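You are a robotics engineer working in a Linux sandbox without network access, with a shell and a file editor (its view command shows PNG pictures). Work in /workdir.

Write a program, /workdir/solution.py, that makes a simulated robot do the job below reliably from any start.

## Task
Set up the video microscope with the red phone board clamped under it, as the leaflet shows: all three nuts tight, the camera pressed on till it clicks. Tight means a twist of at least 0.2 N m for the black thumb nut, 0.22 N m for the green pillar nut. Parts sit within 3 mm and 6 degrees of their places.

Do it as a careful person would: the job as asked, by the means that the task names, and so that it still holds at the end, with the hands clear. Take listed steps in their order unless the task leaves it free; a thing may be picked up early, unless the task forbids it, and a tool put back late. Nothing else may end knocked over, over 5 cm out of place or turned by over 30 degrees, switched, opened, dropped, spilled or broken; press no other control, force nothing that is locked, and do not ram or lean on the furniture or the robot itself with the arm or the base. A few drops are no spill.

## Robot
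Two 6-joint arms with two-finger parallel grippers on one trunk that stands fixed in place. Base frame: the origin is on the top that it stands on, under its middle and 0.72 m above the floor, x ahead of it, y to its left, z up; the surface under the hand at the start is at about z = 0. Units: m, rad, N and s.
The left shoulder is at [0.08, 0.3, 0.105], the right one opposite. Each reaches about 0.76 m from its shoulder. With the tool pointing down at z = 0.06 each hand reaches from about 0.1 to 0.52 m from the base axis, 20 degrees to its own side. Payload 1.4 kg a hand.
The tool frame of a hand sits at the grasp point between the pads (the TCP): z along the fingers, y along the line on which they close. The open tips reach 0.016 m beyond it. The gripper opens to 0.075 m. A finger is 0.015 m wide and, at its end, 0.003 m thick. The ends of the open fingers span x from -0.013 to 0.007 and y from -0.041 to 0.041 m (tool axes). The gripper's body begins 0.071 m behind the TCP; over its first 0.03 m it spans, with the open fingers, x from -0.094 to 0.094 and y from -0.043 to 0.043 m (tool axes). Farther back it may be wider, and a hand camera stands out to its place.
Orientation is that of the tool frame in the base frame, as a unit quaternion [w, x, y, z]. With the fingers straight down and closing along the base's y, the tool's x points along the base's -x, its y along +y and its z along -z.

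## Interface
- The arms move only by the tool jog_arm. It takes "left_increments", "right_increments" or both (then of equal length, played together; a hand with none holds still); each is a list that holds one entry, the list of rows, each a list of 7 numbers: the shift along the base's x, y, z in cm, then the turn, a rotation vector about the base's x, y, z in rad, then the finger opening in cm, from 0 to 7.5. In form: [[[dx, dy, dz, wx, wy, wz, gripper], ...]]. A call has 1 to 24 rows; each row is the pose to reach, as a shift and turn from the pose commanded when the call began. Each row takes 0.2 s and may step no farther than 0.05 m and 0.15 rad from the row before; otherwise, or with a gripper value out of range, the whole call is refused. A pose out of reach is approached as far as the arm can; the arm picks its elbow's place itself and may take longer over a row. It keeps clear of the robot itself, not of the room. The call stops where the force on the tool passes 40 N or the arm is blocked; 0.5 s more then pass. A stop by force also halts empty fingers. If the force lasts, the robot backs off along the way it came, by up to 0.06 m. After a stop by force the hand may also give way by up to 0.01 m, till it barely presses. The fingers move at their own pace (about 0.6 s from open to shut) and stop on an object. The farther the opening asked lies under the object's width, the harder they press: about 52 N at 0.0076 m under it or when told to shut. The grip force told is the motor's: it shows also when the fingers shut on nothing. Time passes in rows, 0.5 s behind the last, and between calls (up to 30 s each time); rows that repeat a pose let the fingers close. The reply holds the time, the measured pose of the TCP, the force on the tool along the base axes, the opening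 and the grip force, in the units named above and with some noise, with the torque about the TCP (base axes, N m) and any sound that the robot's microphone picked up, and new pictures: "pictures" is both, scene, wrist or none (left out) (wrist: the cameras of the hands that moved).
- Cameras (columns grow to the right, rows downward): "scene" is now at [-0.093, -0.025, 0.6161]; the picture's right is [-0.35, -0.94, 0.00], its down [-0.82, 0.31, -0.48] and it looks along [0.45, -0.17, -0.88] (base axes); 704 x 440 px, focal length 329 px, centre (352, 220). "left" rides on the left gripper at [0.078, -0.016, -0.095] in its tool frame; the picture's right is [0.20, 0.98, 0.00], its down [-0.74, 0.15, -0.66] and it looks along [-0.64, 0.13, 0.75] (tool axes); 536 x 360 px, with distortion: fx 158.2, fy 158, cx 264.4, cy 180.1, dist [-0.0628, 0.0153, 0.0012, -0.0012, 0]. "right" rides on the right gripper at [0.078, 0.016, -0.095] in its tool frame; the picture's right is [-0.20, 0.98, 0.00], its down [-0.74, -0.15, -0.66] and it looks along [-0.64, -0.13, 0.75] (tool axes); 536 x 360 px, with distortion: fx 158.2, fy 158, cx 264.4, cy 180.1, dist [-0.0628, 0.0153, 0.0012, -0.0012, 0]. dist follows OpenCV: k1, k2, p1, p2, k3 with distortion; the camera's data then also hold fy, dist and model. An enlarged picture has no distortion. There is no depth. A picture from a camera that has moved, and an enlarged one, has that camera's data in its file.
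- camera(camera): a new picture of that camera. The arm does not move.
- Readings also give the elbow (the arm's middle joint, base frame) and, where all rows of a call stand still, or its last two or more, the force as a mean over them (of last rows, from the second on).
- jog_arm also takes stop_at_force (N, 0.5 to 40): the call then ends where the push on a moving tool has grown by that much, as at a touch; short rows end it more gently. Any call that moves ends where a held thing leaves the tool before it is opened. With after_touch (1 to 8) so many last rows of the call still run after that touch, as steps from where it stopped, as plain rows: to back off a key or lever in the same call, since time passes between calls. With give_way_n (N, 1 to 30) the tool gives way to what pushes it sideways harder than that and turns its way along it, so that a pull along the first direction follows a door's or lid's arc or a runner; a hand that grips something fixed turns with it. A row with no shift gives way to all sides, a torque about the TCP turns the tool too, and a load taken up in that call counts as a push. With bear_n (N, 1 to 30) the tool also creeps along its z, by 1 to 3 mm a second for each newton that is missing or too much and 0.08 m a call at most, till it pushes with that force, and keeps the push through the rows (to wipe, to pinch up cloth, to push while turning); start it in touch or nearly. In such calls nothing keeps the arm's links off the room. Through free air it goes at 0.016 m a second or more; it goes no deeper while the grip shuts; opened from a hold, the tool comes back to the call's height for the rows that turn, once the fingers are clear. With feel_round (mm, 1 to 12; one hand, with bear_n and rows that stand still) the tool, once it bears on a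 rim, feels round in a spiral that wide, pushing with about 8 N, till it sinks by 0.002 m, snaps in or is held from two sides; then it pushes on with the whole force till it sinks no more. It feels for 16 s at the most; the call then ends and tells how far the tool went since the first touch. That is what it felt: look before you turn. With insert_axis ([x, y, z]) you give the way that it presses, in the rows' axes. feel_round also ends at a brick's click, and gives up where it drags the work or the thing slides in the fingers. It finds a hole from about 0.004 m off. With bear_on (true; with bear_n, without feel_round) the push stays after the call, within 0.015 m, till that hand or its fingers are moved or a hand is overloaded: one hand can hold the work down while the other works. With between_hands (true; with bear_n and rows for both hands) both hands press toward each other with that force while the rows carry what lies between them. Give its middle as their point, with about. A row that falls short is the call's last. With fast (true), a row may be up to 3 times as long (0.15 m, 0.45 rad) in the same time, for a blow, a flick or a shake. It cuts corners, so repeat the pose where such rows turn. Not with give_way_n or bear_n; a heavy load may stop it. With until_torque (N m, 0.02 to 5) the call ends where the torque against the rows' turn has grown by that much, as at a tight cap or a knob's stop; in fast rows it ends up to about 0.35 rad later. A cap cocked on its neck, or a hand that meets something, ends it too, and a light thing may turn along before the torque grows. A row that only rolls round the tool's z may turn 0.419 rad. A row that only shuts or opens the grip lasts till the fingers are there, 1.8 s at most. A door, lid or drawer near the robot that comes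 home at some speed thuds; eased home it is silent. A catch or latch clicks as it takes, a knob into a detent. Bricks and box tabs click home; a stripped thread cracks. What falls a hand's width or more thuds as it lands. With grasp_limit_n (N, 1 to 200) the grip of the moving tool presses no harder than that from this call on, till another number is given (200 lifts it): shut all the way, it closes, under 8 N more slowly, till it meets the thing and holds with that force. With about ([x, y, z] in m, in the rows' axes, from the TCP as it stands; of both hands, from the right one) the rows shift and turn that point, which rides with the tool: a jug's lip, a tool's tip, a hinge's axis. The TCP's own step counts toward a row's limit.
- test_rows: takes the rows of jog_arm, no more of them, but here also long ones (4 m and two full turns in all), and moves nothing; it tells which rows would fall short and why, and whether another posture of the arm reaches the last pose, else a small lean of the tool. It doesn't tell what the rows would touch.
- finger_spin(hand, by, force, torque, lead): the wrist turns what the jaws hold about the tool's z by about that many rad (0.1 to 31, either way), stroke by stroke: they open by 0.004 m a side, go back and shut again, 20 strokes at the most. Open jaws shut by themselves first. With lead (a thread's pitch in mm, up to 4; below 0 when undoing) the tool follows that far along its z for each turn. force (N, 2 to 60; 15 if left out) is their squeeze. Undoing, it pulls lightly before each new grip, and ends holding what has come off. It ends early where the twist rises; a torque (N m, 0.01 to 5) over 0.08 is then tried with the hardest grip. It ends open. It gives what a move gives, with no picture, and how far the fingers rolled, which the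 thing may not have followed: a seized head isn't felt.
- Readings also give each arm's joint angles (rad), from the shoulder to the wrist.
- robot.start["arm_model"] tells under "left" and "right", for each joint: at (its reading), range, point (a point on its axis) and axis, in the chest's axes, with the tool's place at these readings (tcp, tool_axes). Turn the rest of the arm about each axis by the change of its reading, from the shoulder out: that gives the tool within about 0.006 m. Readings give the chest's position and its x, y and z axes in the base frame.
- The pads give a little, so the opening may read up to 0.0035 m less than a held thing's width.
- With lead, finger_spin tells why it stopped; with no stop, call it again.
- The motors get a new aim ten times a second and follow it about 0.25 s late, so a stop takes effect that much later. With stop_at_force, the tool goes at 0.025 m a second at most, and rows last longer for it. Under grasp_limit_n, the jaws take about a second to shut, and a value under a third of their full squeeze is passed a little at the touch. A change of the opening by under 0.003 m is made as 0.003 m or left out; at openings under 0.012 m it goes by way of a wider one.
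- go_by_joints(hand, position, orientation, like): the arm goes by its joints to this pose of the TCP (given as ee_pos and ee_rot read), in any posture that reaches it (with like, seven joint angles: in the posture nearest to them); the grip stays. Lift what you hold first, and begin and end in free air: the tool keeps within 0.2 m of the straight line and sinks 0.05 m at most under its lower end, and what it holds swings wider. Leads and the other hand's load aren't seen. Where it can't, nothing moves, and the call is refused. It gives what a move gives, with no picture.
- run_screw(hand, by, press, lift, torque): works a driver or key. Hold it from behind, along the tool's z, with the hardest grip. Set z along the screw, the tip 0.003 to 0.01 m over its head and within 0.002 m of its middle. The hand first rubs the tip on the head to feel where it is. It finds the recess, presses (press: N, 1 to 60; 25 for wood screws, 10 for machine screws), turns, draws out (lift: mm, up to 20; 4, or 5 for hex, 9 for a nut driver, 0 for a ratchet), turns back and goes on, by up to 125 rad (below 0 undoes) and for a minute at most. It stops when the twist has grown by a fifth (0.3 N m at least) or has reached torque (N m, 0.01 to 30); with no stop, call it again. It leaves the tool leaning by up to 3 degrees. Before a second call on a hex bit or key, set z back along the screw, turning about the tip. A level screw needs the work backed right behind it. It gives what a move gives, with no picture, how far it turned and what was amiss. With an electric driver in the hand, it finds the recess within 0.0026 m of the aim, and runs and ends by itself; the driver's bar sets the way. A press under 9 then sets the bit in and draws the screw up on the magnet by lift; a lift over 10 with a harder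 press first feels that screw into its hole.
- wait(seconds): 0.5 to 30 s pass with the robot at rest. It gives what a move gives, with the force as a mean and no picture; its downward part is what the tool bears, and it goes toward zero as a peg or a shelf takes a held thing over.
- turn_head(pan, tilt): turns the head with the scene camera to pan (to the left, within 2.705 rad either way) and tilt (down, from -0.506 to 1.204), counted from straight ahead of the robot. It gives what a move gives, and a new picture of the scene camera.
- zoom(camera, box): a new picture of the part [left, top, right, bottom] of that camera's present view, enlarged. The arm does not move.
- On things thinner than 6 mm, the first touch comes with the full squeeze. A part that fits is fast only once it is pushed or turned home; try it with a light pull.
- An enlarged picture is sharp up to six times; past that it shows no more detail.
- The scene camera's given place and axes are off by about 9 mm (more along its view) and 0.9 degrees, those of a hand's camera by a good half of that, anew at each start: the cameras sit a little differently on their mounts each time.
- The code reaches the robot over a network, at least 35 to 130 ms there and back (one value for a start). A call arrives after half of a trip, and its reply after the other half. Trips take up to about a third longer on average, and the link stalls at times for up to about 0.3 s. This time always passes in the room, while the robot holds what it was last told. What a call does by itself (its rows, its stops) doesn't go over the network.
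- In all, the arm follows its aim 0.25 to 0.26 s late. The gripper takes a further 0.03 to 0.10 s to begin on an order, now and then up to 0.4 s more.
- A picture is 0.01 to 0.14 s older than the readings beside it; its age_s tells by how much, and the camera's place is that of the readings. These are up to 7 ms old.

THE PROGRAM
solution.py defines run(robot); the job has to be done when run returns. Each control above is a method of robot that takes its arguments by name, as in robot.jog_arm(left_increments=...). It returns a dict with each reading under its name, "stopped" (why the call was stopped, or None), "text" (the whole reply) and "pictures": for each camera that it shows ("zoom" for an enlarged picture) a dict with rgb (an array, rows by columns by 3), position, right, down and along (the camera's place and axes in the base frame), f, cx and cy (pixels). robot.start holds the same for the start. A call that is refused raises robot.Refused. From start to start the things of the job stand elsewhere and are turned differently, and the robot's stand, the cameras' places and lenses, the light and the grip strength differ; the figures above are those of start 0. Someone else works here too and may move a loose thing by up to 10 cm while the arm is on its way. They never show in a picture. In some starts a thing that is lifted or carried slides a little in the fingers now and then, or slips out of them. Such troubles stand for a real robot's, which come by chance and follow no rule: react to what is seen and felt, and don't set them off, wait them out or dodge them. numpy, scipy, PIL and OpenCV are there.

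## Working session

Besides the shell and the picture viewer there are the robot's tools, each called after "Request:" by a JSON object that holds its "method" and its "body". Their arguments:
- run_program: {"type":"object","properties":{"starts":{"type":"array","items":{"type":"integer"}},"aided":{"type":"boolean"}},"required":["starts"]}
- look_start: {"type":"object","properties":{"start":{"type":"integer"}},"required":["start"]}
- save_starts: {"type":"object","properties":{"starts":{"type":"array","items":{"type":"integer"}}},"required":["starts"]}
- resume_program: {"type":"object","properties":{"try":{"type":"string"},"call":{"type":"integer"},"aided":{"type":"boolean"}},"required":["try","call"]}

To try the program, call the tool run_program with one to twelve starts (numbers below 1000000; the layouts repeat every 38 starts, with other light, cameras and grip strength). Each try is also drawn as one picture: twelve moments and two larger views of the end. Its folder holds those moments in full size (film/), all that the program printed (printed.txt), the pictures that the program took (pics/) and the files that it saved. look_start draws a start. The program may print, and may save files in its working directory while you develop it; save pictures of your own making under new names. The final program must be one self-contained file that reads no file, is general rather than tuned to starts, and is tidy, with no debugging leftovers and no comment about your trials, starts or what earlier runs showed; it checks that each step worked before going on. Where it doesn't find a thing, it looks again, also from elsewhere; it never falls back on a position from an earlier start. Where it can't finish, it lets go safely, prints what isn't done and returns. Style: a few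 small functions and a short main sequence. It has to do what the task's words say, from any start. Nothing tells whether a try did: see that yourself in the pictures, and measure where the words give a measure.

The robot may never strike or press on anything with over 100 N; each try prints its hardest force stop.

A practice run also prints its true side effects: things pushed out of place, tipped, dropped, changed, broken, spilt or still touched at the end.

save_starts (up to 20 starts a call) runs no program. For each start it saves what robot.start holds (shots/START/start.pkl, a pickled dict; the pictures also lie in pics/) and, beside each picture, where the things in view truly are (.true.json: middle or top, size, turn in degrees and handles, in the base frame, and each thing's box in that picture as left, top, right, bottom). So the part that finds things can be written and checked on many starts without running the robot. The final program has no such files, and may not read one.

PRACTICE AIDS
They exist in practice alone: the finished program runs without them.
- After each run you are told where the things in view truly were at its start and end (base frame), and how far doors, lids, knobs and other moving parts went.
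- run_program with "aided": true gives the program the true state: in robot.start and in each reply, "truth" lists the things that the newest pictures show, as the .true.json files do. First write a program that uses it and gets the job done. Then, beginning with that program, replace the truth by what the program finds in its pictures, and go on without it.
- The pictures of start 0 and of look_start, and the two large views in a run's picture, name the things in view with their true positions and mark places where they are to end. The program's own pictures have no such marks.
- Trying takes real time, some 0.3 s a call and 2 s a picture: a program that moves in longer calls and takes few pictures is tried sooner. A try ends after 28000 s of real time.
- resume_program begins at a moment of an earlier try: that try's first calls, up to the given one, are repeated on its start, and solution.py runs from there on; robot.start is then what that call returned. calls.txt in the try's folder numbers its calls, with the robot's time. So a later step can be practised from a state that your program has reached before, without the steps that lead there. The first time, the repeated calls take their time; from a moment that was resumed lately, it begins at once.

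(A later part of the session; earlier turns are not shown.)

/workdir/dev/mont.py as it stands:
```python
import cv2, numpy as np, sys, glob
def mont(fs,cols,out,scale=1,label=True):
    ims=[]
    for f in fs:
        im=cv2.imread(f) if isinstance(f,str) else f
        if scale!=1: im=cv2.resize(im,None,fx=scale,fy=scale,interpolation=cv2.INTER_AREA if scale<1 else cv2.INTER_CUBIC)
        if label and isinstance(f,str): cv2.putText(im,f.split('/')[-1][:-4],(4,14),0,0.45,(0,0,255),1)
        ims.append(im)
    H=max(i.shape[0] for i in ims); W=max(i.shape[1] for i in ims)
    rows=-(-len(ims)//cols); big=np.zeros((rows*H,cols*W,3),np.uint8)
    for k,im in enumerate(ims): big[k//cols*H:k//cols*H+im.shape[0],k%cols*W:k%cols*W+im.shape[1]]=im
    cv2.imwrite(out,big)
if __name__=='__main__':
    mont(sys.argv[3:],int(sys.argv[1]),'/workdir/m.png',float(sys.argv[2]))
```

```bash
cd /workdir; ls runs/058_start85 | head -30; ls runs/058_start85 | wc -l; sed -n 430,445p runs/058_start85/calls.txt | cut -c1-300; cat dev/src/15_models.py | sed -n 60,120p; cat dev/ck.py; cat dev/exp/dbg.py
```

```text
calls.txt
ck_0_57.z
ck_1_99.z
ck_2_161.z
ck_3_207.z
ck_4_246.z
ck_5_337.z
ck_6_426.z
dbg.txt
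film
film.png
obs.pkl
pics
printed.txt
s0001.jpg
s0002.jpg
s0003.jpg
s0004.jpg
s0005.jpg
s0006.jpg
s0007.jpg
s0008.jpg
s0009.jpg
s0010.jpg
s0011.jpg
s0012.jpg
s0013.jpg
s0014.jpg
s0015.jpg
s0016.jpg
344
430 867.6 s jog_arm
431 872.1 s jog_arm
432 872.2 s zoom
433 874.9 s jog_arm
434 875.0 s zoom
435 875.9 s jog_arm
436 877.4 s wait
437 892.0 s jog_arm
438 893.6 s jog_arm
439 894.4 s go_by_joints
440 899.6 s jog_arm
441 899.7 s zoom
442 900.8 s jog_arm
443 902.4 s wait
444 915.0 s jog_arm
445 915.9 s go_by_joints
              Solid(disc(22), 69.4, 75.5, BLACK, fillet=0.3), Solid(disc(12.4), 75.5, 84, BLACK),
              Solid(disc(12.4), 84, 86, STEEL, top=disc(9.7)), Solid(disc(9), 86, 86.1, (45, 55, 125))])
CAMERA = Shape([Solid(disc(22), 0, 26.1, BLUE), Solid(disc(22), 26.1, 27.6, BRIGHT), Solid(disc(22), 27.6, 36, BLUE),
                Solid(disc(22), 36, 40, BLUE, top=disc(19)), Solid(disc(12), 40, 40.1, (80, 80, 88))])
MONITOR = Shape([Solid(rect(-7, 7, -55, 55), 0, 78, WHITE, fillet=2, metal=True),
                 Solid(rect(23.9, 73.7, -48.8, 48.8), 7, 7.2, (55, 65, 62), at=pose(R=ry(-PI / 2)))])
BLOCK = Shape([Solid(rect(-13, 13, -42, 42, 3), 0, 8, BLACK, fillet=0.5)])
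HOLDER = Shape([Solid(rect(-18, 18, -40, 40, 2), 0, 4, BLACK, fillet=0.4),
                *[Solid(rect(7.7 * side, 11 * side, -35, 35), 4, 17, BLACK, fillet=0.4) for side in (1, -1)]])


# ---------------------------------------------------------------- the robot's own shape

FINGER = np.array([[-62, -95, 3.5, 30], [-45, -59.5, 3, 21.9], [-10.9, -27.8, 0.4, 7.8], [16, -5.3, 0, 3.2]])
FINGER_EDGE, TIP = 7.0, 16.0        # FINGER's rows: z, least x, inner and outer face; its other edge is straight


@lru_cache(maxsize=64)
def fingers(opening, grown=0.0):
    """The two fingers in the tool frame."""
    solids = []
    for side in (1, -1):
        levels = [rect(x - grown, FINGER_EDGE + grown, side * (opening / 2 + inner), side * (opening / 2 + outer + grown))
                  for _, x, inner, outer in FINGER]
        solids += [Solid(levels[k], FINGER[k, 0], FINGER[k + 1, 0] + grown * (k == 2), (50, 50, 54), top=levels[k + 1],
                         fillet=0.8, edges=k > 0 and not grown) for k in range(3)]
    return Shape(solids)


def bar(radius, z0, z1, x=0.0, y=0.0, at=None):
    return Solid(square(2 * radius, radius / 2) + (x, y), z0, z1, BLACK, at=at, edges=False)


PALM = Shape([Solid(rect(-99, 9, -48, 48), -112, -60, BLACK, edges=False), bar(33, -170, -112, -44), bar(44, -255, -165, -44),
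              Solid(rect(9, 100, -28, 28), -122, -97, BLACK, edges=False)])
UPPER_LINK, FORE_LINK = Shape([bar(36, -32, 190), bar(50, 190, 305)]), Shape([bar(36, -25, 285, -55)])
WRIST_MOTOR = Shape([Solid(rect(-96, -30, -33, 33), -48, 33, BLACK, edges=False)])
FOOT = Shape([bar(40, 0, 135), Solid(rect(-37, 37, -101, 101), 0, 8, BLACK, edges=False)])
FOOT_ZONE, COLUMN_ZONE = Zone((0, -68, 42), (0, 68, 42), 42), Zone((0, 0, 60), (0, 0, 100), 58)    # the robot keeps out of these
MAST = Shape([bar(54, 0, 15), bar(38, 15, 70), bar(24, 50, 560, at=pose(R=ry(-0.31)))]), pose((14, 0, 0))


def padded(radius):
    return radius + np.minimum(0.3 * radius, 5)


@lru_cache(maxsize=64)
def hand_balls(opening, camera_y):
    """Balls (x, y, z, radius) that fill the gripper and its camera, in the tool frame."""
    balls = []
    for z in (14.4, 9, 2, -6, -15, -25, -37, -50):
        x, inner, outer = (np.interp(z, FINGER[:, 0], FINGER[:, k]) for k in (1, 2, 3))
        r = (outer - inner) / 2
        balls += [(u, side * (opening / 2 + inner + r), z, r) for side in (1, -1)
                  for u in np.linspace(x + r, FINGER_EDGE - r, 3 if z > 0 else 5)]
    balls += [(x, y, -77, 15) for x in np.linspace(-82, -8, 5) for y in (-30, -10, 10, 30)]
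    balls += [(x, side * (opening / 2 + 16), -64, 12) for x in (-83, -44, -5) for side in (1, -1)]
    balls += [(-44, 0, -112, 32), (-44, 0, -145, 32), (-82, 0, -102, 14), (-44, 0, -180, 44)]
    return np.array(balls + [(79, camera_y, -97, 13), (92, camera_y, -117, 13), (58, camera_y / 2, -110, 14), (26, 0, -110, 14)])


exec(open('/workdir/dev/lib.py').read())
os.chdir('/tmp'); exec(open('/workdir/dev/exp/dbg.py').read()); os.chdir('/workdir')
class Rob: pass
def load_ck(f): return restore(Rob(),base64.b64encode(open(f,'rb').read()))
def load_obs(run):
    out=[]
    with open(run+'/obs.pkl','rb') as f:
        while True:
            try: o=pickle.load(f)
            except EOFError: break
            C=o['C']; o['view']=View(dict(rgb=cv2.imdecode(o['jpg'],1),f=o['f'],cx=o['centre'][0]+.5,cy=o['centre'][1]+.5,position=C[:3,3]/1000,right=C[:3,0],down=C[:3,1],along=C[:3,2]))
            o['others']=[(SHAPES[n] if isinstance(n,str) else fingers(round(n[1]),n[2]),U) for n,U in o['others'] if isinstance(n,str) or 0<=n[1]<80]; out.append(o)
    return out
def big(view,items,others=(),up=2,gamma=1):
    im=cv2.resize(np.clip(255*(np.clip(view.rgb,0,255)/255)**gamma,0,255).astype('u1')[:,:,::-1],None,fx=up,fy=up,interpolation=cv2.INTER_CUBIC)
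    for shape,T in items:
        e=Edges(view,shape,T,others)
        if not len(e.local): continue
        px,off,w=e.peaks(T,5); good=(w*np.exp(-0.5*(off/1.3)**2)).max(1)>0.3
        for u,g in zip((px+.5)*up-.5,good): cv2.circle(im,(int(round(u[0])),int(round(u[1]))),1,(0,255,0) if g else (0,0,255),-1)
    return im
# ---- development instrumentation
import re, pickle, time, base64, zlib, traceback, sys
np.set_printoptions(precision=2,suppress=True,linewidth=200)
class D: fits=[]; calls=0; log=open('dbg.txt','w'); n=0; pics=True; truth={}; t=0; bench=None; last=None
def L(*a): D.log.write(f'[{D.calls} {D.t:.0f}s] '+' '.join(map(str,a))+'\n'); D.log.flush()
class Spy:
    def __init__(s,r): s.__dict__['r']=r
    def __getattr__(s,k):
        f=getattr(s.r,k)
        if not callable(f) or k=='Refused': return f
        def g(**kw):
            o=f(**kw); D.calls+=1; D.t=o.get('time',D.t)
            if k!='zoom': D.last=o
            if D.t>globals().get('LIMIT',3000): raise RuntimeError('time limit')
            for t in o.get('truth',[]):
                c=1000*np.array(t['centre']); old=D.truth.setdefault(t['name'],[])
                if old and min(norm(c-u) for u in old)>12 and not any(a.held and key_of(a.held)==TRUTH.get(t['name'],[0])[0] for a in (D.bench.arms if D.bench else [])): L('MOVED',t['name'],c.round(),t['foot_top_z'])
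                if not old or min(norm(c-u) for u in old)>12: old.append(c)
            if k!='zoom':
                odd=[l for l in o['text'].split('\n') if l.strip() and not re.match(r'(left|right)_(ee_pos|ee_rot|ft_force|torque|width|grasp_force|joint angles|elbow|mean force)|chest|head|time|stops so far|truth|taken|(left|right) joints allow',l)]
                if odd: L('TEXT',k,odd)
            return o
        return g
def overlay(view,items,others=()):
    im=np.clip(view.rgb,0,255).astype('u1')[:,:,::-1].copy()
    for k,(shape,T) in enumerate(items):
        e=Edges(view,shape,T,[it for j,it in enumerate(items) if j!=k]+list(others))
        if len(e.local)==0: continue
        px,off,w=e.peaks(T,5); good=(w*np.exp(-0.5*(off/1.3)**2)).max(1)>0.3
        for u,g in zip(px,good): cv2.circle(im,(int(round(u[0])),int(round(u[1]))),1,(0,255,0) if g else (0,0,255),-1)
    return im
def fmt(g): return '('+' '.join(f'{v:.1f}' for v in g[:3])+' | '+' '.join(f'{math.degrees(v):.1f}' for v in g[3:])+')'
_locate=locate
def locate(view,shape,T,cov,others):
    f=_locate(view,shape,T,cov,others); D.fits.append((f,T,cov,others)); del D.fits[:-2]; return f
_see=Bench.see
_learn=Bench.learn
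def learn(self,camera,thing,fit): D.used=fit; return _learn(self,camera,thing,fit)
Bench.learn=learn
def see(self,view,camera,thing,*a,**k):
    D.fits=[]; D.used=None
    ok=_see(self,view,camera,thing,*a,**k); far=len(D.fits)>1 and D.used is D.fits[1][0]; f,T,cov,others=D.fits[far]; D.n+=1
    if far: L(f'FAR #{D.n}',camera.name[0],thing.name,f'{D.fits[0][0].score:.2f}/{D.fits[0][0].count} -> {f.score:.2f}/{f.count}',fmt(gap(T,f.T)))
    L(f'see#{D.n} {camera.name[0]} {thing.name}: {"ok" if ok else "NO"} sc {f.score:.2f} n {f.count} moved',fmt(gap(T,f.T)),'sd',fmt(np.sqrt(np.diag(cov))),f'px/mm {view.scale(thing.middle):.1f}')
    if ok and camera.name and thing.name!='fingers' and view.rgb.shape[1]<1000:
        nm=lambda sh: next((k for k,v in SHAPES.items() if v is sh),None) or ('fingers',sh.solids[0].corners[:,1].min()*2-6,1.5)
        with open('obs.pkl','ab') as fo: pickle.dump(dict(n=D.n,name=thing.name,shape=nm(thing.shape),cam=camera.name,jpg=cv2.imencode('.jpg',np.clip(view.rgb,0,255).astype('u1'),[1,95])[1],f=view.f,centre=view.centre,C=view.T,T=f.T,cov=cov,others=[(nm(sh),U) for sh,U in others]),fo)
    if D.pics:
        im=overlay(view,[(thing.shape,f.T)],others); cv2.putText(im,f'{D.n} {thing.name} {f.score:.2f}',(4,16),0,0.55,(255,0,255),2); cv2.imwrite(f's{D.n:04d}.jpg',im,[1,85])
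    return ok
Bench.see=see
_find=Survey.find
def find(self,*a,**k):
    m,f=_find(self,*a,**k); L(f'  find merit {m:.2f}',f.T[:3,3].round() if f else None); return m,f
Survey.find=find
TRUTH={'teal board cradle':('cradle',90,(0,0)),'red phone board':('board',90,(0,0)),'gold board clamp':('clamp',-90,(0,-0.5)),'black thumb nut':('thumb',0,(0,0)),'green pillar nut':('green',0,(0,0)),
'thick silver washer':('washer',0,(0,0)),'long black spacer':('long',0,(0,0)),'short orange spacer':('orange',0,(0,0)),'white ring lamp':('lamp',90,(-48.5,0)),'grey focus arm':('focus',90,(-47,0)),
'black monitor bracket':('bracket',90,(0,-64)),'black zoom lens':('lens',0,(0,0)),'blue microscope camera':('camera',0,(0,0)),'small white monitor':('monitor',90,(0,0))}
def truth_pose(t):
    n,dy,m=TRUTH[t['name']]; R=rz(math.radians(t['yaw']+dy)); p=1000*np.array(t['centre'],float); p[2]=1000*t['foot_top_z'][0]
    return n,pose(p-R@[m[0],m[1],0],R)
def key_of(p): return next((k for k in ('holder','cradle','board','clamp','thumb','green','washer','long','orange','lamp','focus','bracket','lens','camera','monitor') if k in p.name),'')
def compare(bench,things):
    tr=[truth_pose(t) for t in bench.robot.camera(camera='scene').get('truth',[]) if t['name'] in TRUTH]
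    for p in things:
        c=[T for n,T in tr if n==key_of(p)]
        if c:
            T=min(c,key=lambda T:norm(T[:3,3]-p.T[:3,3])); e=gap(T,p.T); s=2*PI/p.symmetry; e[5]=(yaw_of(p.T)-yaw_of(T)+s/2)%s-s/2; e[3:5]=0
            L('TRUTH',p.name,'at',T[:3,3].round(),'err',fmt(e))
SHAPES={k:v for k,v in globals().items() if isinstance(v,Shape)}
def save(name,state):
    import io
    class P(pickle.Pickler):
        def persistent_id(s,o):
            if isinstance(o,Spy): return 'robot'
            if isinstance(o,Shape): return next((k for k,v in SHAPES.items() if v is o),'STAND')
            if isinstance(o,dict) and hasattr(o.get('rgb'),'shape'): return ('lens',{k:(v if k!='rgb' else v.shape) for k,v in o.items()})
            if isinstance(o,Survey): return ('none',)
            if isinstance(o,Clutter): return ('clutter',o.height.astype('u1'))
            if type(o).__module__==Bench.__module__ and False: return None
            if isinstance(o,type) and o.__module__==Bench.__module__: return ('class',o.__name__)
    f=io.BytesIO(); P(f,2).dump(state); open(f'ck_{name}_{D.calls}.z','wb').write(zlib.compress(f.getvalue())); L('CHECKPOINT',name,D.calls)
def restore(robot,blob):
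    import io
    cache={}
    class U(pickle.Unpickler):
        def persistent_load(s,i):
            if i=='robot': return robot
            if isinstance(i,str): return SHAPES[i]
            if i[0]=='none': return None
            if i[0]=='class': return globals()[i[1]]
            if i[0]=='lens': return dict(i[1],rgb=np.zeros(i[1]['rgb'],'u1'))
            c=Clutter.__new__(Clutter); c.set_heights(i[1].astype(int)); return c
    bench,stand,parts=U(io.BytesIO(zlib.decompress(base64.b64decode(blob)))).load()
    bench.least_room=0.5
    class B:
        belief=Belief(); things=[]
        def add(s,t): s.things.append(t); return t
    b=B(); b.stand=b.add(Thing(b.belief,'stand',STAND)); bench.stand=stand
    for t in bench.things: t.__dict__.setdefault('seated',False); t.__dict__.setdefault('dropped',False)
    bench.arms[1].other,bench.arms[0].other=bench.arms
    add_kit(b); bench.plan=None
    for a in bench.arms: a.foot=pose((60,300*SIDE[a.hand],0)); a.__dict__.setdefault("adrift",False)
    for p,n in zip(parts,b.things[1:]):
        host=p.seat.host; p.pinches=n.pinches; p.failed=[]; p.seat=replace(n.seat,host=host)
        for k,v in n.__dict__.items(): p.__dict__.setdefault(k,v)
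    bench.surveys=[]; keep=bench.clutter; Clutter.__init__=lambda s,_: s.set_heights(keep.height)
    return bench,stand,parts
def errs(bench):
    for a in bench.arms: L(a.hand,'joint err mrad',(a.errors[:6]*1000).round(),'sd',(1000*np.sqrt(np.diag(bench.belief.P)[a.slot][:6])).round(),'cam',a.camera.local[:3,3])
    L('head',fmt(gap(np.eye(4),bench.head.local)))

_read=Arm.read
def read(s,r):
    _read(s,r); s.force=np.array(r.get(s.hand+'_mean force',r[s.hand+'_ft_force'])); s.torque=np.array(r[s.hand+'_torque']); s.squeeze=r[s.hand+'_grasp_force']
Arm.read=read
_settle=Arm.settle
def settle(self,T,*a,**k):
    n=D.calls; r=_settle(self,T,*a,**k); L('  settle',self.hand[0],D.calls-n,'calls, miss',fmt(gap(T,self.T)),'F',self.force,'sag',(1000*self.sag).round() if self.sag.any() else ''); return r
Arm.settle=settle
_grip=Arm.grip
def grip(self,*a,**k):
    _grip(self,*a,**k); L('  grip',a,f'width {self.width:.1f} squeeze {self.squeeze}')
Arm.grip=grip
def pinch_no(part,pl): return part.pinches.index(pl.pinch) if pl.pinch in part.pinches else f'w{pl.pinch.width:.0f}'
def plan_str(part,pl): return f"{pl.arm.hand} pinch {pinch_no(part,pl)} tilt {math.degrees(math.asin(-pl.grasp[2,0])):.0f}{'s%.0f'%math.degrees(pl.skew) if pl.skew else ''} drop {pl.drop:.0f} sweep {math.degrees(pl.sweep):.0f} cost {pl.cost:.1f}{' lean %.0f'%math.degrees(pl.lean) if pl.lean else ''}"
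def snap(bench,name,pts,cam=None):
    v=(cam or bench.head).zoom(pts,15); cv2.imwrite(name+'.jpg',np.clip(v.rgb,0,255).astype('u1')[:,:,::-1])
_Survey=Survey.__init__; VIEWS=[]
def _init(s,camera,view,bodies):
    _Survey(s,camera,view,bodies); b=D.bench
    if b is None or not hasattr(b.robot,'camera'): return
    VIEWS.append(dict(cam=camera.name,rgb=cv2.imencode('.jpg',np.clip(view.rgb,0,255).astype('u1')[:,:,::-1],[1,97])[1],f=view.f,centre=view.centre,T=view.told,q=[a.q for a in b.arms],truth=b.robot.camera(camera=camera.name).get('truth',[])))
    pickle.dump(VIEWS,open('views.pkl','wb'))
Survey.__init__=_init
L('WALL',time.strftime('%H:%M:%S'))
```

```bash
cd /workdir; awk -F'[][ ]' '$2>=1080 && $2<=1150' runs/058_start81/dbg.txt | cut -c1-250 | head -90; echo; echo ======; awk -F'[][ ]' '$2>=920 && $2<=990' runs/058_start83/dbg.txt | cut -c1-250 | head -90
```

```text
[1080 2019s] see#656 r zoom lens: ok sc 0.94 n 260 moved (-0.1 -0.5 -0.2 | 0.5 -0.7 -0.0) sd (0.8 0.8 0.8 | 0.9 0.9 1.1) px/mm 2.2
[1080 2019s] see#657 r blue camera: ok sc 0.76 n 342 moved (1.3 1.0 -0.8 | -0.5 1.0 0.2) sd (0.8 0.8 1.3 | 1.2 1.2 1.5) px/mm 2.3
[1081 2019s] see#658 l zoom lens: ok sc 0.98 n 249 moved (-0.5 -0.1 -0.2 | -0.2 0.5 -0.1) sd (0.3 0.3 0.5 | 0.3 0.3 0.9) px/mm 2.8
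[1081 2019s] see#659 l blue camera: ok sc 0.77 n 392 moved (-0.3 -0.7 0.3 | 0.4 -0.1 -0.4) sd (0.5 0.5 0.4 | 0.3 0.3 1.4) px/mm 2.9
[1082 2019s] see#660 s zoom lens: ok sc 1.00 n 248 moved (0.3 -0.4 0.2 | -0.3 -0.3 -0.2) sd (0.2 0.2 0.3 | 0.2 0.2 0.9) px/mm 3.5
[1082 2019s] see#661 s blue camera: ok sc 0.78 n 194 moved (-0.1 -0.1 -0.1 | -0.4 0.2 -0.0) sd (0.3 0.3 0.3 | 0.3 0.3 1.2) px/mm 3.8
[1082 2019s] RESULT blue camera True (-0.2 0.1 -0.0 | -0.0 0.7 -0.0)
[1082 2019s] CHECKPOINT 15 1082
[1082 2019s] ===== monitor left pinch 4 tilt 58 drop 0 sweep 0 cost 0.9  from [419.  57.   4.] cpu 0 LEAN 0.00 j3 0.127
[1085 2027s]   grip (27,) width 27.3 squeeze 0.1
[1087 2032s] see#662 l monitor: ok sc 0.76 n 166 moved (1.1 1.2 2.3 | 0.0 -0.4 1.8) sd (3.0 2.6 3.3 | 0.4 0.6 1.3) px/mm 2.2
[1088 2034s]   settle l 1 calls, miss (1.9 1.4 -3.6 | -0.2 0.0 -0.3) F [ 0.4 -0.4 -0.3] sag 
[1089 2034s] see#663 l monitor: ok sc 0.91 n 160 moved (-2.0 1.0 -0.5 | 0.2 0.5 -1.6) sd (1.4 1.4 0.7 | 0.3 0.3 1.2) px/mm 2.4
[1091 2039s]   settle l 2 calls, miss (0.8 -0.2 0.4 | -0.0 -0.0 0.0) F [-0.1 -0.4  0.5] sag [-10. -11.  -3.  15. -13.  -6.]
[1092 2040s]   grip (0, 200) width 13.6 squeeze 60.2
[1094 2042s] see#664 l monitor: ok sc 0.71 n 122 moved (-0.3 -0.5 -0.1 | 0.1 0.6 -0.6) sd (0.7 0.8 1.2 | 0.9 0.8 0.4) px/mm 2.3
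[1096 2044s] see#665 s monitor: ok sc 0.96 n 464 moved (0.6 -1.0 0.1 | 0.1 -0.6 -0.0) sd (1.3 1.4 0.9 | 0.4 0.4 0.4) px/mm 2.9
[1096 2044s] in hand (0.6 -0.4 -0.2 | 0.4 0.3 0.1)
[1097 2049s] attend 238 mm 79 deg
[1099 2051s] see#666 s stand: ok sc 0.93 n 427 moved (0.0 0.3 0.1 | -0.0 0.1 -0.0) sd (0.6 0.6 0.4 | 0.2 0.2 0.2) px/mm 1.5
[1100 2051s] see#667 l monitor: ok sc 0.85 n 108 moved (-0.3 -0.1 0.1 | 0.0 0.2 -0.1) sd (0.3 0.7 0.7 | 0.8 0.3 0.3) px/mm 2.3
[1101 2051s] see#668 l stand: NO sc 0.00 n 0 moved (0.0 0.0 0.0 | 0.0 0.0 0.0) sd (3.7 3.2 2.7 | 0.6 0.5 0.5) px/mm 4.0
[1101 2051s] see#669 l monitor bracket: ok sc 0.79 n 68 moved (-0.6 -2.4 2.8 | -2.2 0.1 -0.5) sd (2.8 2.1 3.0 | 1.0 1.0 1.0) px/mm 1.8
[1101 2051s] see#670 l monitor: ok sc 0.82 n 119 moved (-0.2 0.3 -0.1 | 0.2 0.2 -0.1) sd (0.2 0.5 0.3 | 0.4 0.2 0.2) px/mm 1.6
[1102 2051s] see#671 s stand: NO sc 0.00 n 0 moved (0.0 0.0 0.0 | 0.0 0.0 0.0) sd (0.2 0.2 0.3 | 0.2 0.2 0.2) px/mm 2.3
[1102 2051s] see#672 s monitor bracket: ok sc 0.79 n 393 moved (-0.5 -0.3 -1.0 | -0.6 0.5 0.3) sd (0.3 0.3 0.6 | 0.3 0.4 0.4) px/mm 2.3
[1102 2051s] see#673 s monitor: ok sc 0.95 n 471 moved (0.3 -0.5 0.9 | 0.1 -0.9 0.0) sd (0.4 0.7 0.5 | 0.4 0.3 0.3) px/mm 2.5
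[1103 2051s] see#674 l stand: NO sc 0.00 n 0 moved (0.0 0.0 0.0 | 0.0 0.0 0.0) sd (1.6 1.3 1.4 | 0.3 0.3 0.3) px/mm 4.2
[1103 2051s] see#675 l monitor bracket: ok sc 0.81 n 81 moved (1.1 -0.2 -2.0 | -0.6 -0.2 0.1) sd (1.3 1.0 1.4 | 0.3 0.4 0.4) px/mm 2.0
[1103 2051s] see#676 l monitor: ok sc 0.80 n 130 moved (-0.1 0.0 -0.0 | 0.1 -0.0 -0.1) sd (0.2 0.3 0.2 | 0.3 0.2 0.2) px/mm 1.7
[1106 2059s] TEXT jog_arm ['stopped in row 9 (left hand): the arm was blocked; the commanded pose is now the measured one']
[1107 2061s] TROUBLE stopped in row 9 (left hand): the arm was blocked; the commanded pose is now the measured one; trying again in ['deliver', 'carry', 'settle', 'settle', 'glide', 'send', 'send']
[1109 2062s] see#677 l monitor: ok sc 0.82 n 90 moved (0.2 -1.0 0.2 | -1.2 -0.3 0.6) sd (0.3 0.7 0.9 | 0.9 0.3 0.3) px/mm 2.3
[1110 2062s] see#678 s monitor: ok sc 0.95 n 497 moved (1.0 0.9 -0.7 | 0.8 -0.0 -0.3) sd (1.6 0.8 1.0 | 0.5 0.3 0.4) px/mm 3.1
[1110 2062s] in hand (0.9 -0.5 -0.1 | 0.4 0.0 -0.0)
[1112 2067s] see#679 l monitor: ok sc 0.79 n 120 moved (1.1 -0.3 0.4 | 0.4 0.9 -0.1) sd (0.3 0.2 0.3 | 0.2 0.3 0.2) px/mm 2.3
[1115 2075s]   settle l 3 calls, miss (-1.0 -0.6 -2.5 | 0.3 0.5 -0.0) F [ 1.   0.5 -1. ] sag [  1.  -8.  -6. -17.   3.  -3.]
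[1118 2078s]   grip (27,) width 27.3 squeeze 0.1
[1119 2080s] ===== monitor left pinch 1 tilt 62 drop 0 sweep 0 cost 0.9  from [511.  88.   0.] cpu 0 LEAN 0.00 j3 0.135
[1123 2092s] see#680 l monitor: ok sc 0.79 n 165 moved (2.0 -0.3 0.8 | 0.2 -0.2 0.8) sd (3.6 3.8 3.7 | 0.5 0.6 2.6) px/mm 2.0
[1124 2095s]   settle l 1 calls, miss (-0.5 0.8 -1.5 | 0.0 0.0 -0.1) F [ 0.9 -0.4 -0.5] sag 
[1125 2095s] see#681 l monitor: ok sc 0.86 n 172 moved (-2.4 1.9 -1.0 | -0.0 0.2 -0.6) sd (1.4 1.6 0.8 | 0.3 0.3 1.2) px/mm 2.3
[1128 2102s]   settle l 3 calls, miss (1.0 -1.0 1.2 | -0.2 -0.4 -0.1) F [ 0.5  0.2 -0.2] sag [ 0. -3.  1.  1.  2. -1.]
[1129 2103s]   grip (0, 200) width 13.3 squeeze 60.3
[1131 2105s] see#682 l monitor: ok sc 0.81 n 139 moved (1.0 -0.8 0.6 | -0.5 0.1 -0.0) sd (1.4 0.9 1.2 | 0.7 1.0 0.4) px/mm 2.1
[1133 2107s] see#683 s monitor: ok sc 0.97 n 414 moved (-1.9 0.5 -2.1 | 0.5 0.2 0.1) sd (1.5 1.9 1.0 | 0.4 0.5 0.5) px/mm 2.6
[1133 2107s] in hand (1.3 -0.1 -0.5 | 0.1 0.3 -0.2)
[1134 2112s] attend 236 mm 78 deg
[1136 2114s] see#684 s stand: ok sc 0.93 n 438 moved (0.2 -0.2 0.4 | -0.1 0.0 0.0) sd (0.6 0.6 0.5 | 0.2 0.2 0.2) px/mm 1.5
[1137 2114s] see#685 l monitor: ok sc 0.87 n 181 moved (0.2 0.3 0.4 | -0.1 -0.2 0.6) sd (0.4 1.0 0.7 | 0.8 0.3 0.3) px/mm 2.2
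[1138 2114s] see#686 l stand: NO sc 0.00 n 0 moved (0.0 0.0 0.0 | 0.0 0.0 0.0) sd (3.9 3.3 2.8 | 0.6 0.5 0.5) px/mm 5.5
[1138 2114s] see#687 l monitor bracket: ok sc 0.79 n 66 moved (-1.4 -1.5 3.3 | -0.5 -0.9 0.4) sd (3.0 2.2 3.0 | 1.0 1.0 1.0) px/mm 1.9
[1138 2114s] see#688 l monitor: ok sc 0.89 n 141 moved (0.2 -0.0 -0.0 | -0.0 -0.2 0.2) sd (0.2 0.5 0.3 | 0.5 0.2 0.2) px/mm 1.6
[1139 2114s] see#689 s stand: NO sc 0.00 n 0 moved (0.0 0.0 0.0 | 0.0 0.0 0.0) sd (0.2 0.2 0.4 | 0.2 0.2 0.2) px/mm 2.2
[1139 2114s] see#690 s monitor bracket: ok sc 0.76 n 421 moved (-0.2 -0.2 -0.8 | -0.3 1.1 -0.4) sd (0.3 0.3 0.7 | 0.7 0.5 0.4) px/mm 2.3
[1139 2114s] see#691 s monitor: ok sc 0.95 n 515 moved (0.1 3.6 0.3 | 0.5 -0.4 -0.2) sd (0.4 1.5 0.8 | 0.4 0.4 0.3) px/mm 2.5
[1141 2120s] TEXT jog_arm ['stopped in row 9 (left hand): the arm was blocked; the commanded pose is now the measured one']
[1142 2122s] TROUBLE stopped in row 9 (left hand): the arm was blocked; the commanded pose is now the measured one; trying again in ['deliver', 'carry', 'settle', 'settle', 'glide', 'send', 'send']
[1143 2123s] TEXT jog_arm ['stopped in row 2 (left hand): the arm was blocked; the commanded pose is now the measured one']
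[1144 2124s] TROUBLE stopped in row 2 (left hand): the arm was blocked; the commanded pose is now the measured one; trying again in ['recover', 'let_go', 'relax', 'line', 'send', 'send']
[1146 2127s]   grip (22,) width 22.3 squeeze 0.0
[1148 2128s] see#692 s stand: ok sc 0.93 n 436 moved (-0.0 0.0 0.1 | -0.0 0.1 0.0) sd (0.3 0.2 0.4 | 0.2 0.2 0.2) px/mm 1.5
[1149 2128s] see#693 l monitor bracket: ok sc 0.71 n 88 moved (2.4 1.7 -2.9 | -0.7 -0.3 -0.5) sd (1.5 0.9 1.1 | 0.9 0.9 0.9) px/mm 2.0
[1149 2128s] see#694 l monitor: ok sc 0.64 n 104 moved (1.4 0.5 1.3 | 0.8 -0.7 0.3) sd (0.7 0.8 1.3 | 1.2 1.2 1.2) px/mm 1.8
[1150 2128s] see#695 s monitor bracket: ok sc 0.83 n 288 moved (0.2 -0.6 -0.0 | 0.3 2.4 0.5) sd (0.3 0.3 0.6 | 0.3 0.4 0.3) px/mm 2.5
[1150 2128s] FAR #696 s monitor 0.24/541 -> 0.97/532 (0.1 7.0 5.8 | 10.0 0.6 0.3)
[1150 2128s] see#696 s monitor: ok sc 0.97 n 532 moved (0.1 7.0 5.8 | 10.0 0.6 0.3) sd (2.0 2.1 8.3 | 2.9 2.9 2.9) px/mm 2.6

======
[920 1761s] see#608 s stand: ok sc 0.95 n 442 moved (-0.1 0.1 0.0 | -0.1 0.0 -0.0) sd (0.2 0.2 0.2 | 0.2 0.2 0.2) px/mm 1.5
[921 1761s] see#609 r zoom lens: ok sc 0.97 n 247 moved (0.4 -1.0 -0.0 | 0.5 -0.9 -0.4) sd (0.8 0.9 0.8 | 0.9 0.9 1.1) px/mm 2.1
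[921 1761s] see#610 r blue camera: ok sc 0.82 n 351 moved (1.1 0.4 -0.6 | -0.5 0.9 -0.0) sd (0.8 0.7 1.2 | 1.2 1.2 1.5) px/mm 2.3
[922 1761s] see#611 l zoom lens: ok sc 0.95 n 302 moved (-0.6 -1.1 0.6 | -1.3 0.6 -0.0) sd (0.3 0.3 0.5 | 0.3 0.3 1.0) px/mm 2.6
[922 1761s] see#612 l blue camera: ok sc 0.74 n 351 moved (-0.2 -0.7 -0.3 | 0.3 -0.1 0.1) sd (0.5 0.5 0.4 | 0.3 0.3 1.4) px/mm 2.6
[923 1761s] see#613 s zoom lens: ok sc 0.98 n 265 moved (0.2 -0.6 0.2 | -0.1 -0.4 -0.1) sd (0.2 0.2 0.3 | 0.2 0.2 0.8) px/mm 3.2
[923 1761s] see#614 s blue camera: ok sc 0.81 n 123 moved (-0.2 -0.4 -0.2 | -0.6 0.0 -0.1) sd (0.3 0.3 0.3 | 0.3 0.2 1.2) px/mm 3.5
[923 1761s] RESULT blue camera True (0.0 -0.2 -0.2 | -0.2 0.6 0.1)
[923 1761s] CHECKPOINT 15 923
[923 1761s] ===== monitor left pinch 1 tilt 70 drop 0 sweep 0 cost 1.3  from [ 599. -115.    4.] cpu 0 LEAN 0.00 j3 -0.002
[926 1768s]   grip (27,) width 26.9 squeeze 0.0
[928 1772s] see#615 l monitor: ok sc 0.93 n 147 moved (1.2 -1.7 1.7 | -0.0 -0.6 0.1) sd (3.4 3.1 4.0 | 0.4 0.7 1.3) px/mm 2.1
[929 1775s]   settle l 1 calls, miss (0.3 -1.2 0.5 | -0.8 0.1 0.2) F [-0.6  0.1 -0.7] sag 
[930 1775s] see#616 l monitor: ok sc 0.96 n 161 moved (0.4 0.7 0.9 | -0.1 0.1 -0.1) sd (1.6 1.8 0.9 | 0.3 0.3 1.2) px/mm 2.3
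[933 1783s]   settle l 3 calls, miss (-0.4 -0.4 0.8 | -0.1 -0.2 0.1) F [0.3 0.  0.2] sag [  0.  -2. -10.  24.  -3.  18.]
[934 1784s]   grip (0, 200) width 13.4 squeeze 59.9
[936 1786s] see#617 l monitor: ok sc 0.89 n 142 moved (1.5 -1.3 1.4 | 0.2 -0.3 0.3) sd (0.8 1.4 1.2 | 1.1 0.6 0.4) px/mm 2.2
[937 1786s] see#618 s monitor: ok sc 0.88 n 473 moved (-0.5 1.9 -2.9 | 0.5 -0.6 -0.3) sd (1.5 1.7 1.0 | 0.5 0.4 0.4) px/mm 2.7
[937 1786s] in hand (-0.6 0.7 0.8 | -0.4 -0.0 0.2)
[939 1798s] attend 303 mm 7 deg
[940 1798s] see#619 r stand: ok sc 0.95 n 227 moved (0.0 -1.7 0.8 | -0.1 -0.1 -0.3) sd (3.3 3.1 2.2 | 0.5 0.5 0.5) px/mm 1.3
[941 1798s] see#620 s stand: ok sc 0.96 n 455 moved (-0.1 0.1 0.0 | -0.1 0.0 0.0) sd (0.2 0.2 0.2 | 0.2 0.2 0.2) px/mm 1.5
[942 1798s] see#621 l monitor: ok sc 0.85 n 144 moved (-0.2 -0.2 -0.1 | 0.4 0.4 -0.0) sd (0.4 1.0 0.8 | 0.8 0.3 0.3) px/mm 2.2
[943 1798s] see#622 l stand: NO sc 0.00 n 0 moved (0.0 0.0 0.0 | 0.0 0.0 0.0) sd (4.1 2.9 2.8 | 0.5 0.6 0.5) px/mm 9.2
[943 1798s] see#623 l monitor bracket: NO sc 0.74 n 88 moved (-0.9 0.8 4.7 | -1.2 1.5 -0.9) sd (3.0 2.1 3.2 | 1.0 1.0 1.0) px/mm 1.9
[943 1798s] see#624 l monitor: ok sc 0.89 n 127 moved (0.2 -1.2 0.2 | 0.2 -0.2 0.5) sd (0.2 0.5 0.3 | 0.3 0.2 0.2) px/mm 1.4
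[944 1798s] see#625 r stand: NO sc 0.00 n 0 moved (0.0 0.0 0.0 | 0.0 0.0 0.0) sd (0.3 0.5 0.4 | 0.2 0.2 0.2) px/mm 1.5
[944 1798s] see#626 r monitor bracket: ok sc 0.85 n 69 moved (1.0 -0.6 -1.2 | -2.5 0.3 -0.6) sd (0.5 0.6 0.7 | 0.9 0.9 0.9) px/mm 1.5
[944 1798s] see#627 r monitor: ok sc 0.93 n 139 moved (0.4 4.9 -2.5 | -0.1 0.1 -0.2) sd (3.3 2.0 3.7 | 0.6 0.6 0.5) px/mm 1.8
[945 1798s] see#628 s stand: NO sc 0.00 n 0 moved (0.0 0.0 0.0 | 0.0 0.0 0.0) sd (0.2 0.2 0.2 | 0.2 0.2 0.2) px/mm 2.1
[945 1798s] see#629 s monitor bracket: ok sc 0.88 n 388 moved (-0.3 -0.0 -1.2 | 0.0 1.2 -0.3) sd (0.3 0.3 0.4 | 0.3 0.4 0.6) px/mm 2.2
[945 1798s] see#630 s monitor: ok sc 0.96 n 493 moved (0.2 -0.7 0.3 | -0.3 -0.6 -0.1) sd (1.2 1.0 0.4 | 0.2 0.3 0.3) px/mm 2.4
[948 1806s]   settle l 3 calls, miss (-0.7 0.5 -2.2 | -0.0 0.2 -0.2) F [ 0.3 -1.3 -0.5] sag [ -1.  -5. -23.   2.   1.  16.]
[949 1806s] see#631 r stand: ok sc 0.94 n 226 moved (-1.0 -0.3 -0.2 | 0.0 -0.1 0.2) sd (0.9 0.9 0.6 | 0.2 0.2 0.3) px/mm 1.3
[950 1806s] see#632 s stand: ok sc 0.95 n 454 moved (-0.0 0.1 0.1 | -0.1 0.0 -0.0) sd (0.2 0.2 0.2 | 0.2 0.2 0.2) px/mm 1.5
[951 1806s] see#633 l monitor: ok sc 0.90 n 98 moved (-0.1 0.1 0.1 | -0.1 0.2 -0.3) sd (0.4 0.9 0.8 | 0.8 0.3 0.3) px/mm 2.2
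[952 1806s] see#634 l stand: NO sc 0.00 n 0 moved (0.0 0.0 0.0 | 0.0 0.0 0.0) sd (1.8 1.0 0.8 | 0.2 0.3 0.3) px/mm 8.3
[952 1806s] see#635 l monitor bracket: ok sc 0.54 n 95 moved (0.9 2.0 -1.8 | -0.1 -1.1 -0.6) sd (1.4 1.0 0.9 | 0.3 0.4 0.4) px/mm 2.0
[952 1806s] see#636 l monitor: ok sc 0.89 n 109 moved (-0.1 -0.0 -0.6 | -0.0 0.0 0.6) sd (0.2 0.7 0.5 | 0.6 0.2 0.2) px/mm 1.5
[953 1806s] see#637 r stand: NO sc 0.00 n 0 moved (0.0 0.0 0.0 | 0.0 0.0 0.0) sd (0.2 0.3 0.3 | 0.2 0.2 0.2) px/mm 1.7
[953 1806s] see#638 r monitor bracket: ok sc 0.85 n 84 moved (0.4 -0.2 -0.6 | -0.4 0.1 -0.3) sd (0.4 0.4 0.3 | 0.3 0.3 0.3) px/mm 1.7
[953 1806s] see#639 r monitor: ok sc 0.89 n 116 moved (0.4 2.4 -1.9 | 0.5 0.4 0.3) sd (0.5 0.8 0.6 | 0.6 0.3 0.3) px/mm 1.9
[954 1806s] see#640 s stand: NO sc 0.00 n 0 moved (0.0 0.0 0.0 | 0.0 0.0 0.0) sd (0.2 0.2 0.2 | 0.2 0.2 0.2) px/mm 2.5
[954 1806s] see#641 s monitor bracket: ok sc 0.67 n 342 moved (-0.2 -0.2 -0.0 | -0.1 -0.1 0.2) sd (0.2 0.2 0.3 | 0.2 0.3 0.3) px/mm 2.6
[954 1806s] see#642 s monitor: ok sc 0.74 n 576 moved (-3.5 -1.6 -1.7 | 0.4 -1.6 -1.2) sd (1.6 1.3 0.4 | 0.3 0.3 0.4) px/mm 2.8
[955 1806s] see#643 l stand: NO sc 0.00 n 0 moved (0.0 0.0 0.0 | 0.0 0.0 0.0) sd (0.9 1.2 0.5 | 0.3 0.3 0.3) px/mm 8.1
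[955 1806s] see#644 l monitor bracket: NO sc 0.12 n 90 moved (-0.1 0.2 -0.6 | -0.1 0.2 -0.0) sd (0.5 0.6 0.4 | 0.3 0.3 0.3) px/mm 2.2
[955 1806s] see#645 l monitor: ok sc 0.94 n 85 moved (-0.1 0.1 0.1 | -0.1 0.2 -0.1) sd (0.2 0.5 0.3 | 0.3 0.2 0.2) px/mm 1.7
[957 1814s] WIGGLE monitor ros (0.0 -0.9 16.1 | -0.2 0.0 0.2) level 18.0 rest 0.0 F [ 1.  -0.5  0.2]
[960 1823s] WIGGLE monitor hop (2.5 -2.8 14.7 | -0.5 -0.5 0.2) level 18.0 rest 0.0 F [ 0.9 -0.9  0.8]
[961 1825s]     slide: off (3.1 -5.3 14.0 | -1.5 -1.2 -0.0) aim [-0.   1.4 -8.5] F [ 1.1 -1.8  0.7] T  w 13.4
[962 1830s] ROCK monitor ros (4.7 -6.8 14.9 | -2.0 -1.7 0.3) level 18.0 rest 0.0 F [ 2.1 -2.   0.3]
[963 1831s]     slide: off (4.7 -10.3 13.4 | -2.9 -2.1 0.1) aim [ 0.3  2.6 -7.9] F [ 1.8 -1.3  1.8] T  w 13.4
[964 1836s] ROCK monitor ros (5.0 -10.8 14.2 | -3.2 -2.3 0.6) level 18.0 rest 0.0 F [ 0.9 -1.5  0.5]
[965 1838s]     slide: off (4.9 -14.2 12.2 | -4.2 -2.6 0.6) aim [ 0.4  2.3 -7.2] F [ 0.5 -0.3  1.1] T  w 13.4
[966 1843s] ROCK monitor ros (5.5 -15.8 12.4 | -4.7 -2.9 0.8) level 18.0 rest 0.0 F [-1.9  2.4 -1.4]
[967 1844s]     slide: off (5.5 -19.5 12.1 | -5.8 -3.1 0.7) aim [ 0.2  2.4 -8.7] F [ 0.2 -1.3  0.8] T  w 13.4
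[968 1849s] ROCK monitor ros (6.1 -21.0 13.2 | -6.2 -3.6 1.0) level 18.0 rest 0.0 F [-1.2  1.1 -1.1]
[968 1849s] TROUBLE the monitor does not go down; trying again in ['deliver', 'slide', 'slide']
[970 1850s] see#646 l monitor: ok sc 0.86 n 25 moved (0.1 0.0 -0.5 | -0.2 -0.1 0.4) sd (0.4 1.1 1.0 | 0.9 0.3 0.3) px/mm 2.2
[971 1850s] see#647 s monitor: ok sc 0.94 n 513 moved (-5.6 -4.3 1.4 | -0.2 0.2 -0.9) sd (1.6 1.3 1.2 | 0.8 0.4 0.4) px/mm 2.8
[971 1850s] in hand (0.1 0.5 1.4 | -0.9 -0.1 -0.3)
[974 1861s] see#648 l monitor: NO sc 0.16 n 198 moved (0.3 0.1 -0.9 | 0.0 0.1 0.1) sd (0.5 0.3 0.7 | 0.4 0.5 0.2) px/mm 2.2
[975 1864s] TEXT jog_arm ['stopped in row 11 (left hand): the arm was blocked; the commanded pose is now the measured one']
[976 1866s] TROUBLE stopped in row 11 (left hand): the arm was blocked; the commanded pose is now the measured one; trying again in ['recover', 'set_down', 'settle', 'settle', 'glide', 'send', 'send']
[978 1867s] see#649 l monitor: NO sc 0.16 n 201 moved (0.1 -0.6 -1.7 | -0.2 -0.0 -0.3) sd (0.7 0.5 1.4 | 0.7 0.8 0.3) px/mm 2.2
[980 1869s] see#650 s monitor: ok sc 0.95 n 530 moved (2.2 -1.7 6.2 | -3.3 -4.9 0.9) sd (2.3 2.7 4.4 | 0.8 1.0 0.6) px/mm 2.7
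[980 1869s] in hand (-5.8 1.0 6.1 | -1.1 -5.9 -0.0)
[981 1872s] TEXT jog_arm ['stopped in row 7 (left hand): the arm was blocked; the commanded pose is now the measured one']
[982 1874s] TROUBLE The left arm was held up: stopped in row 7 (left hand): the arm was blocked; the commanded pose is now the measured one in ['swing', 'swing', 'send', 'send']
[983 1876s] TEXT jog_arm ['stopped in row 7 (left hand): the arm was blocked; the commanded pose is now the measured one']
[984 1878s] TROUBLE The left arm was held up: stopped in row 7 (left hand): the arm was blocked; the commanded pose is now the measured one in ['swing', 'swing', 'send', 'send']
[985 1880s] TEXT jog_arm ['stopped in row 7 (left hand): the arm was blocked; the commanded pose is now the measured one']
[986 1882s] TROUBLE The left arm was held up: stopped in row 7 (left hand): the arm was blocked; the commanded pose is now the measured one in ['swing', 'swing', 'send', 'send']
[986 1882s] TROUBLE the left arm does not get through; trying again in ['recover', 'set_down', 'travel', 'swing']
[988 1883s] see#651 l monitor: NO sc 0.28 n 202 moved (-1.1 -1.2 -2.3 | 0.4 -0.0 -1.0) sd (0.8 0.6 1.5 | 0.7 0.8 0.4) px/mm 2.2
[989 1883s] see#652 s monitor: ok sc 0.91 n 542 moved (1.4 -1.5 2.9 | -2.0 -2.3 0.6) sd (1.6 1.5 2.0 | 0.7 0.8 0.4) px/mm 2.7
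[989 1883s] in hand (-8.8 1.3 8.4 | -1.5 -8.8 -0.1)
[990 1886s] TEXT jog_arm ['stopped in row 7 (left hand): the arm was blocked; the commanded pose is now the measured one']
```

View /workdir/runs/058_start81/film.png

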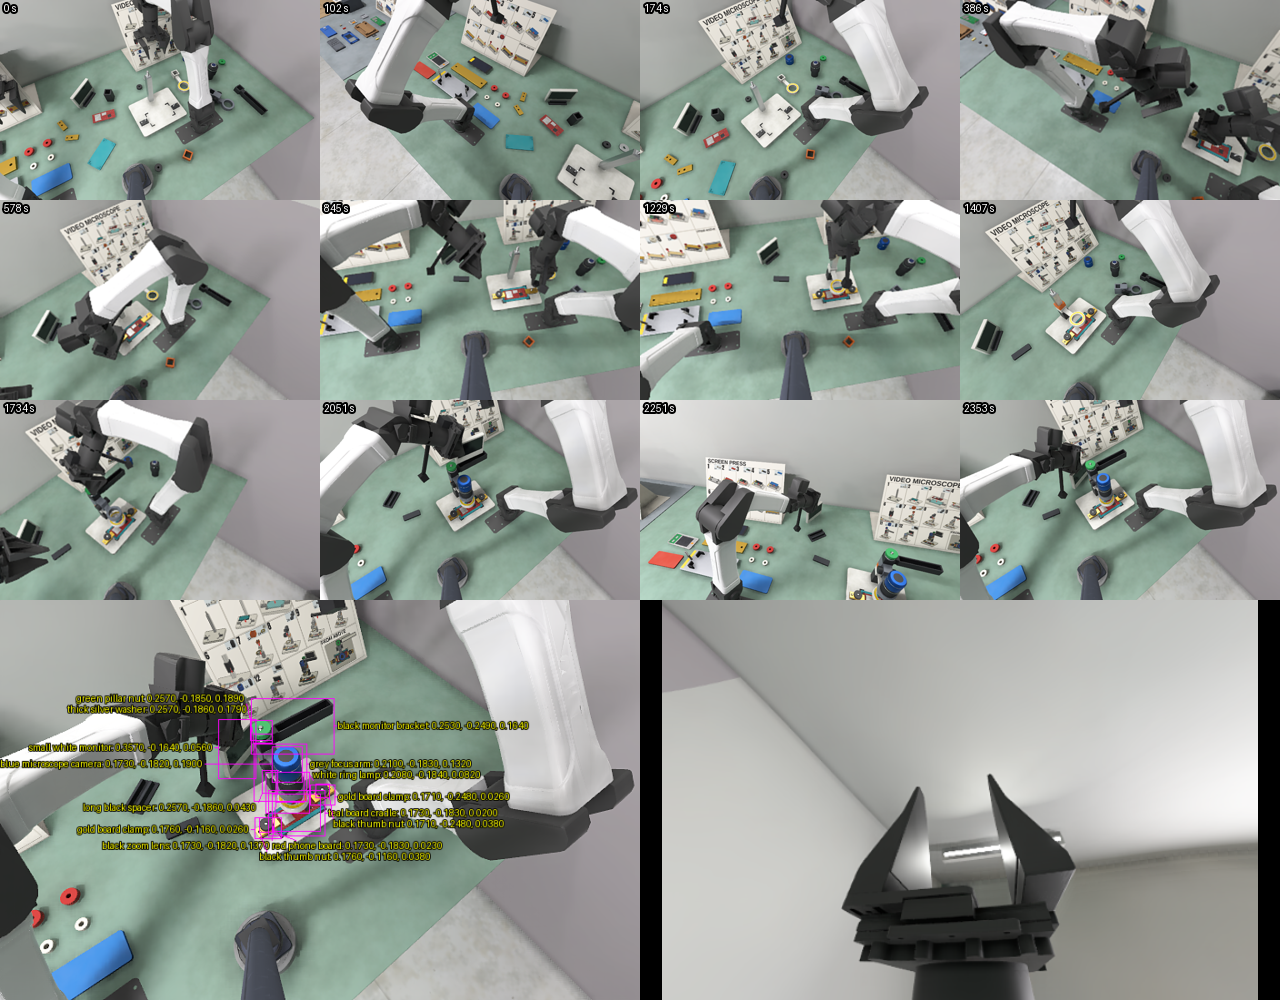

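```bash
cd /workdir; python3 dev/mont.py 3 0.9 runs/058_start81/s0666.jpg runs/058_start81/s0673.jpg runs/058_start81/s0675.jpg runs/058_start81/s0678.jpg runs/058_start81/s0691.jpg runs/058_start81/s0696.jpg; cp m.png m1.png; python3 dev/mont.py 3 0.9 runs/058_start83/s0620.jpg runs/058_start83/s0630.jpg runs/058_start83/s0639.jpg runs/058_start83/s0642.jpg runs/058_start83/s0647.jpg runs/058_start83/s0650.jpg; cp m.png m2.png
```

```text
(no output)
```

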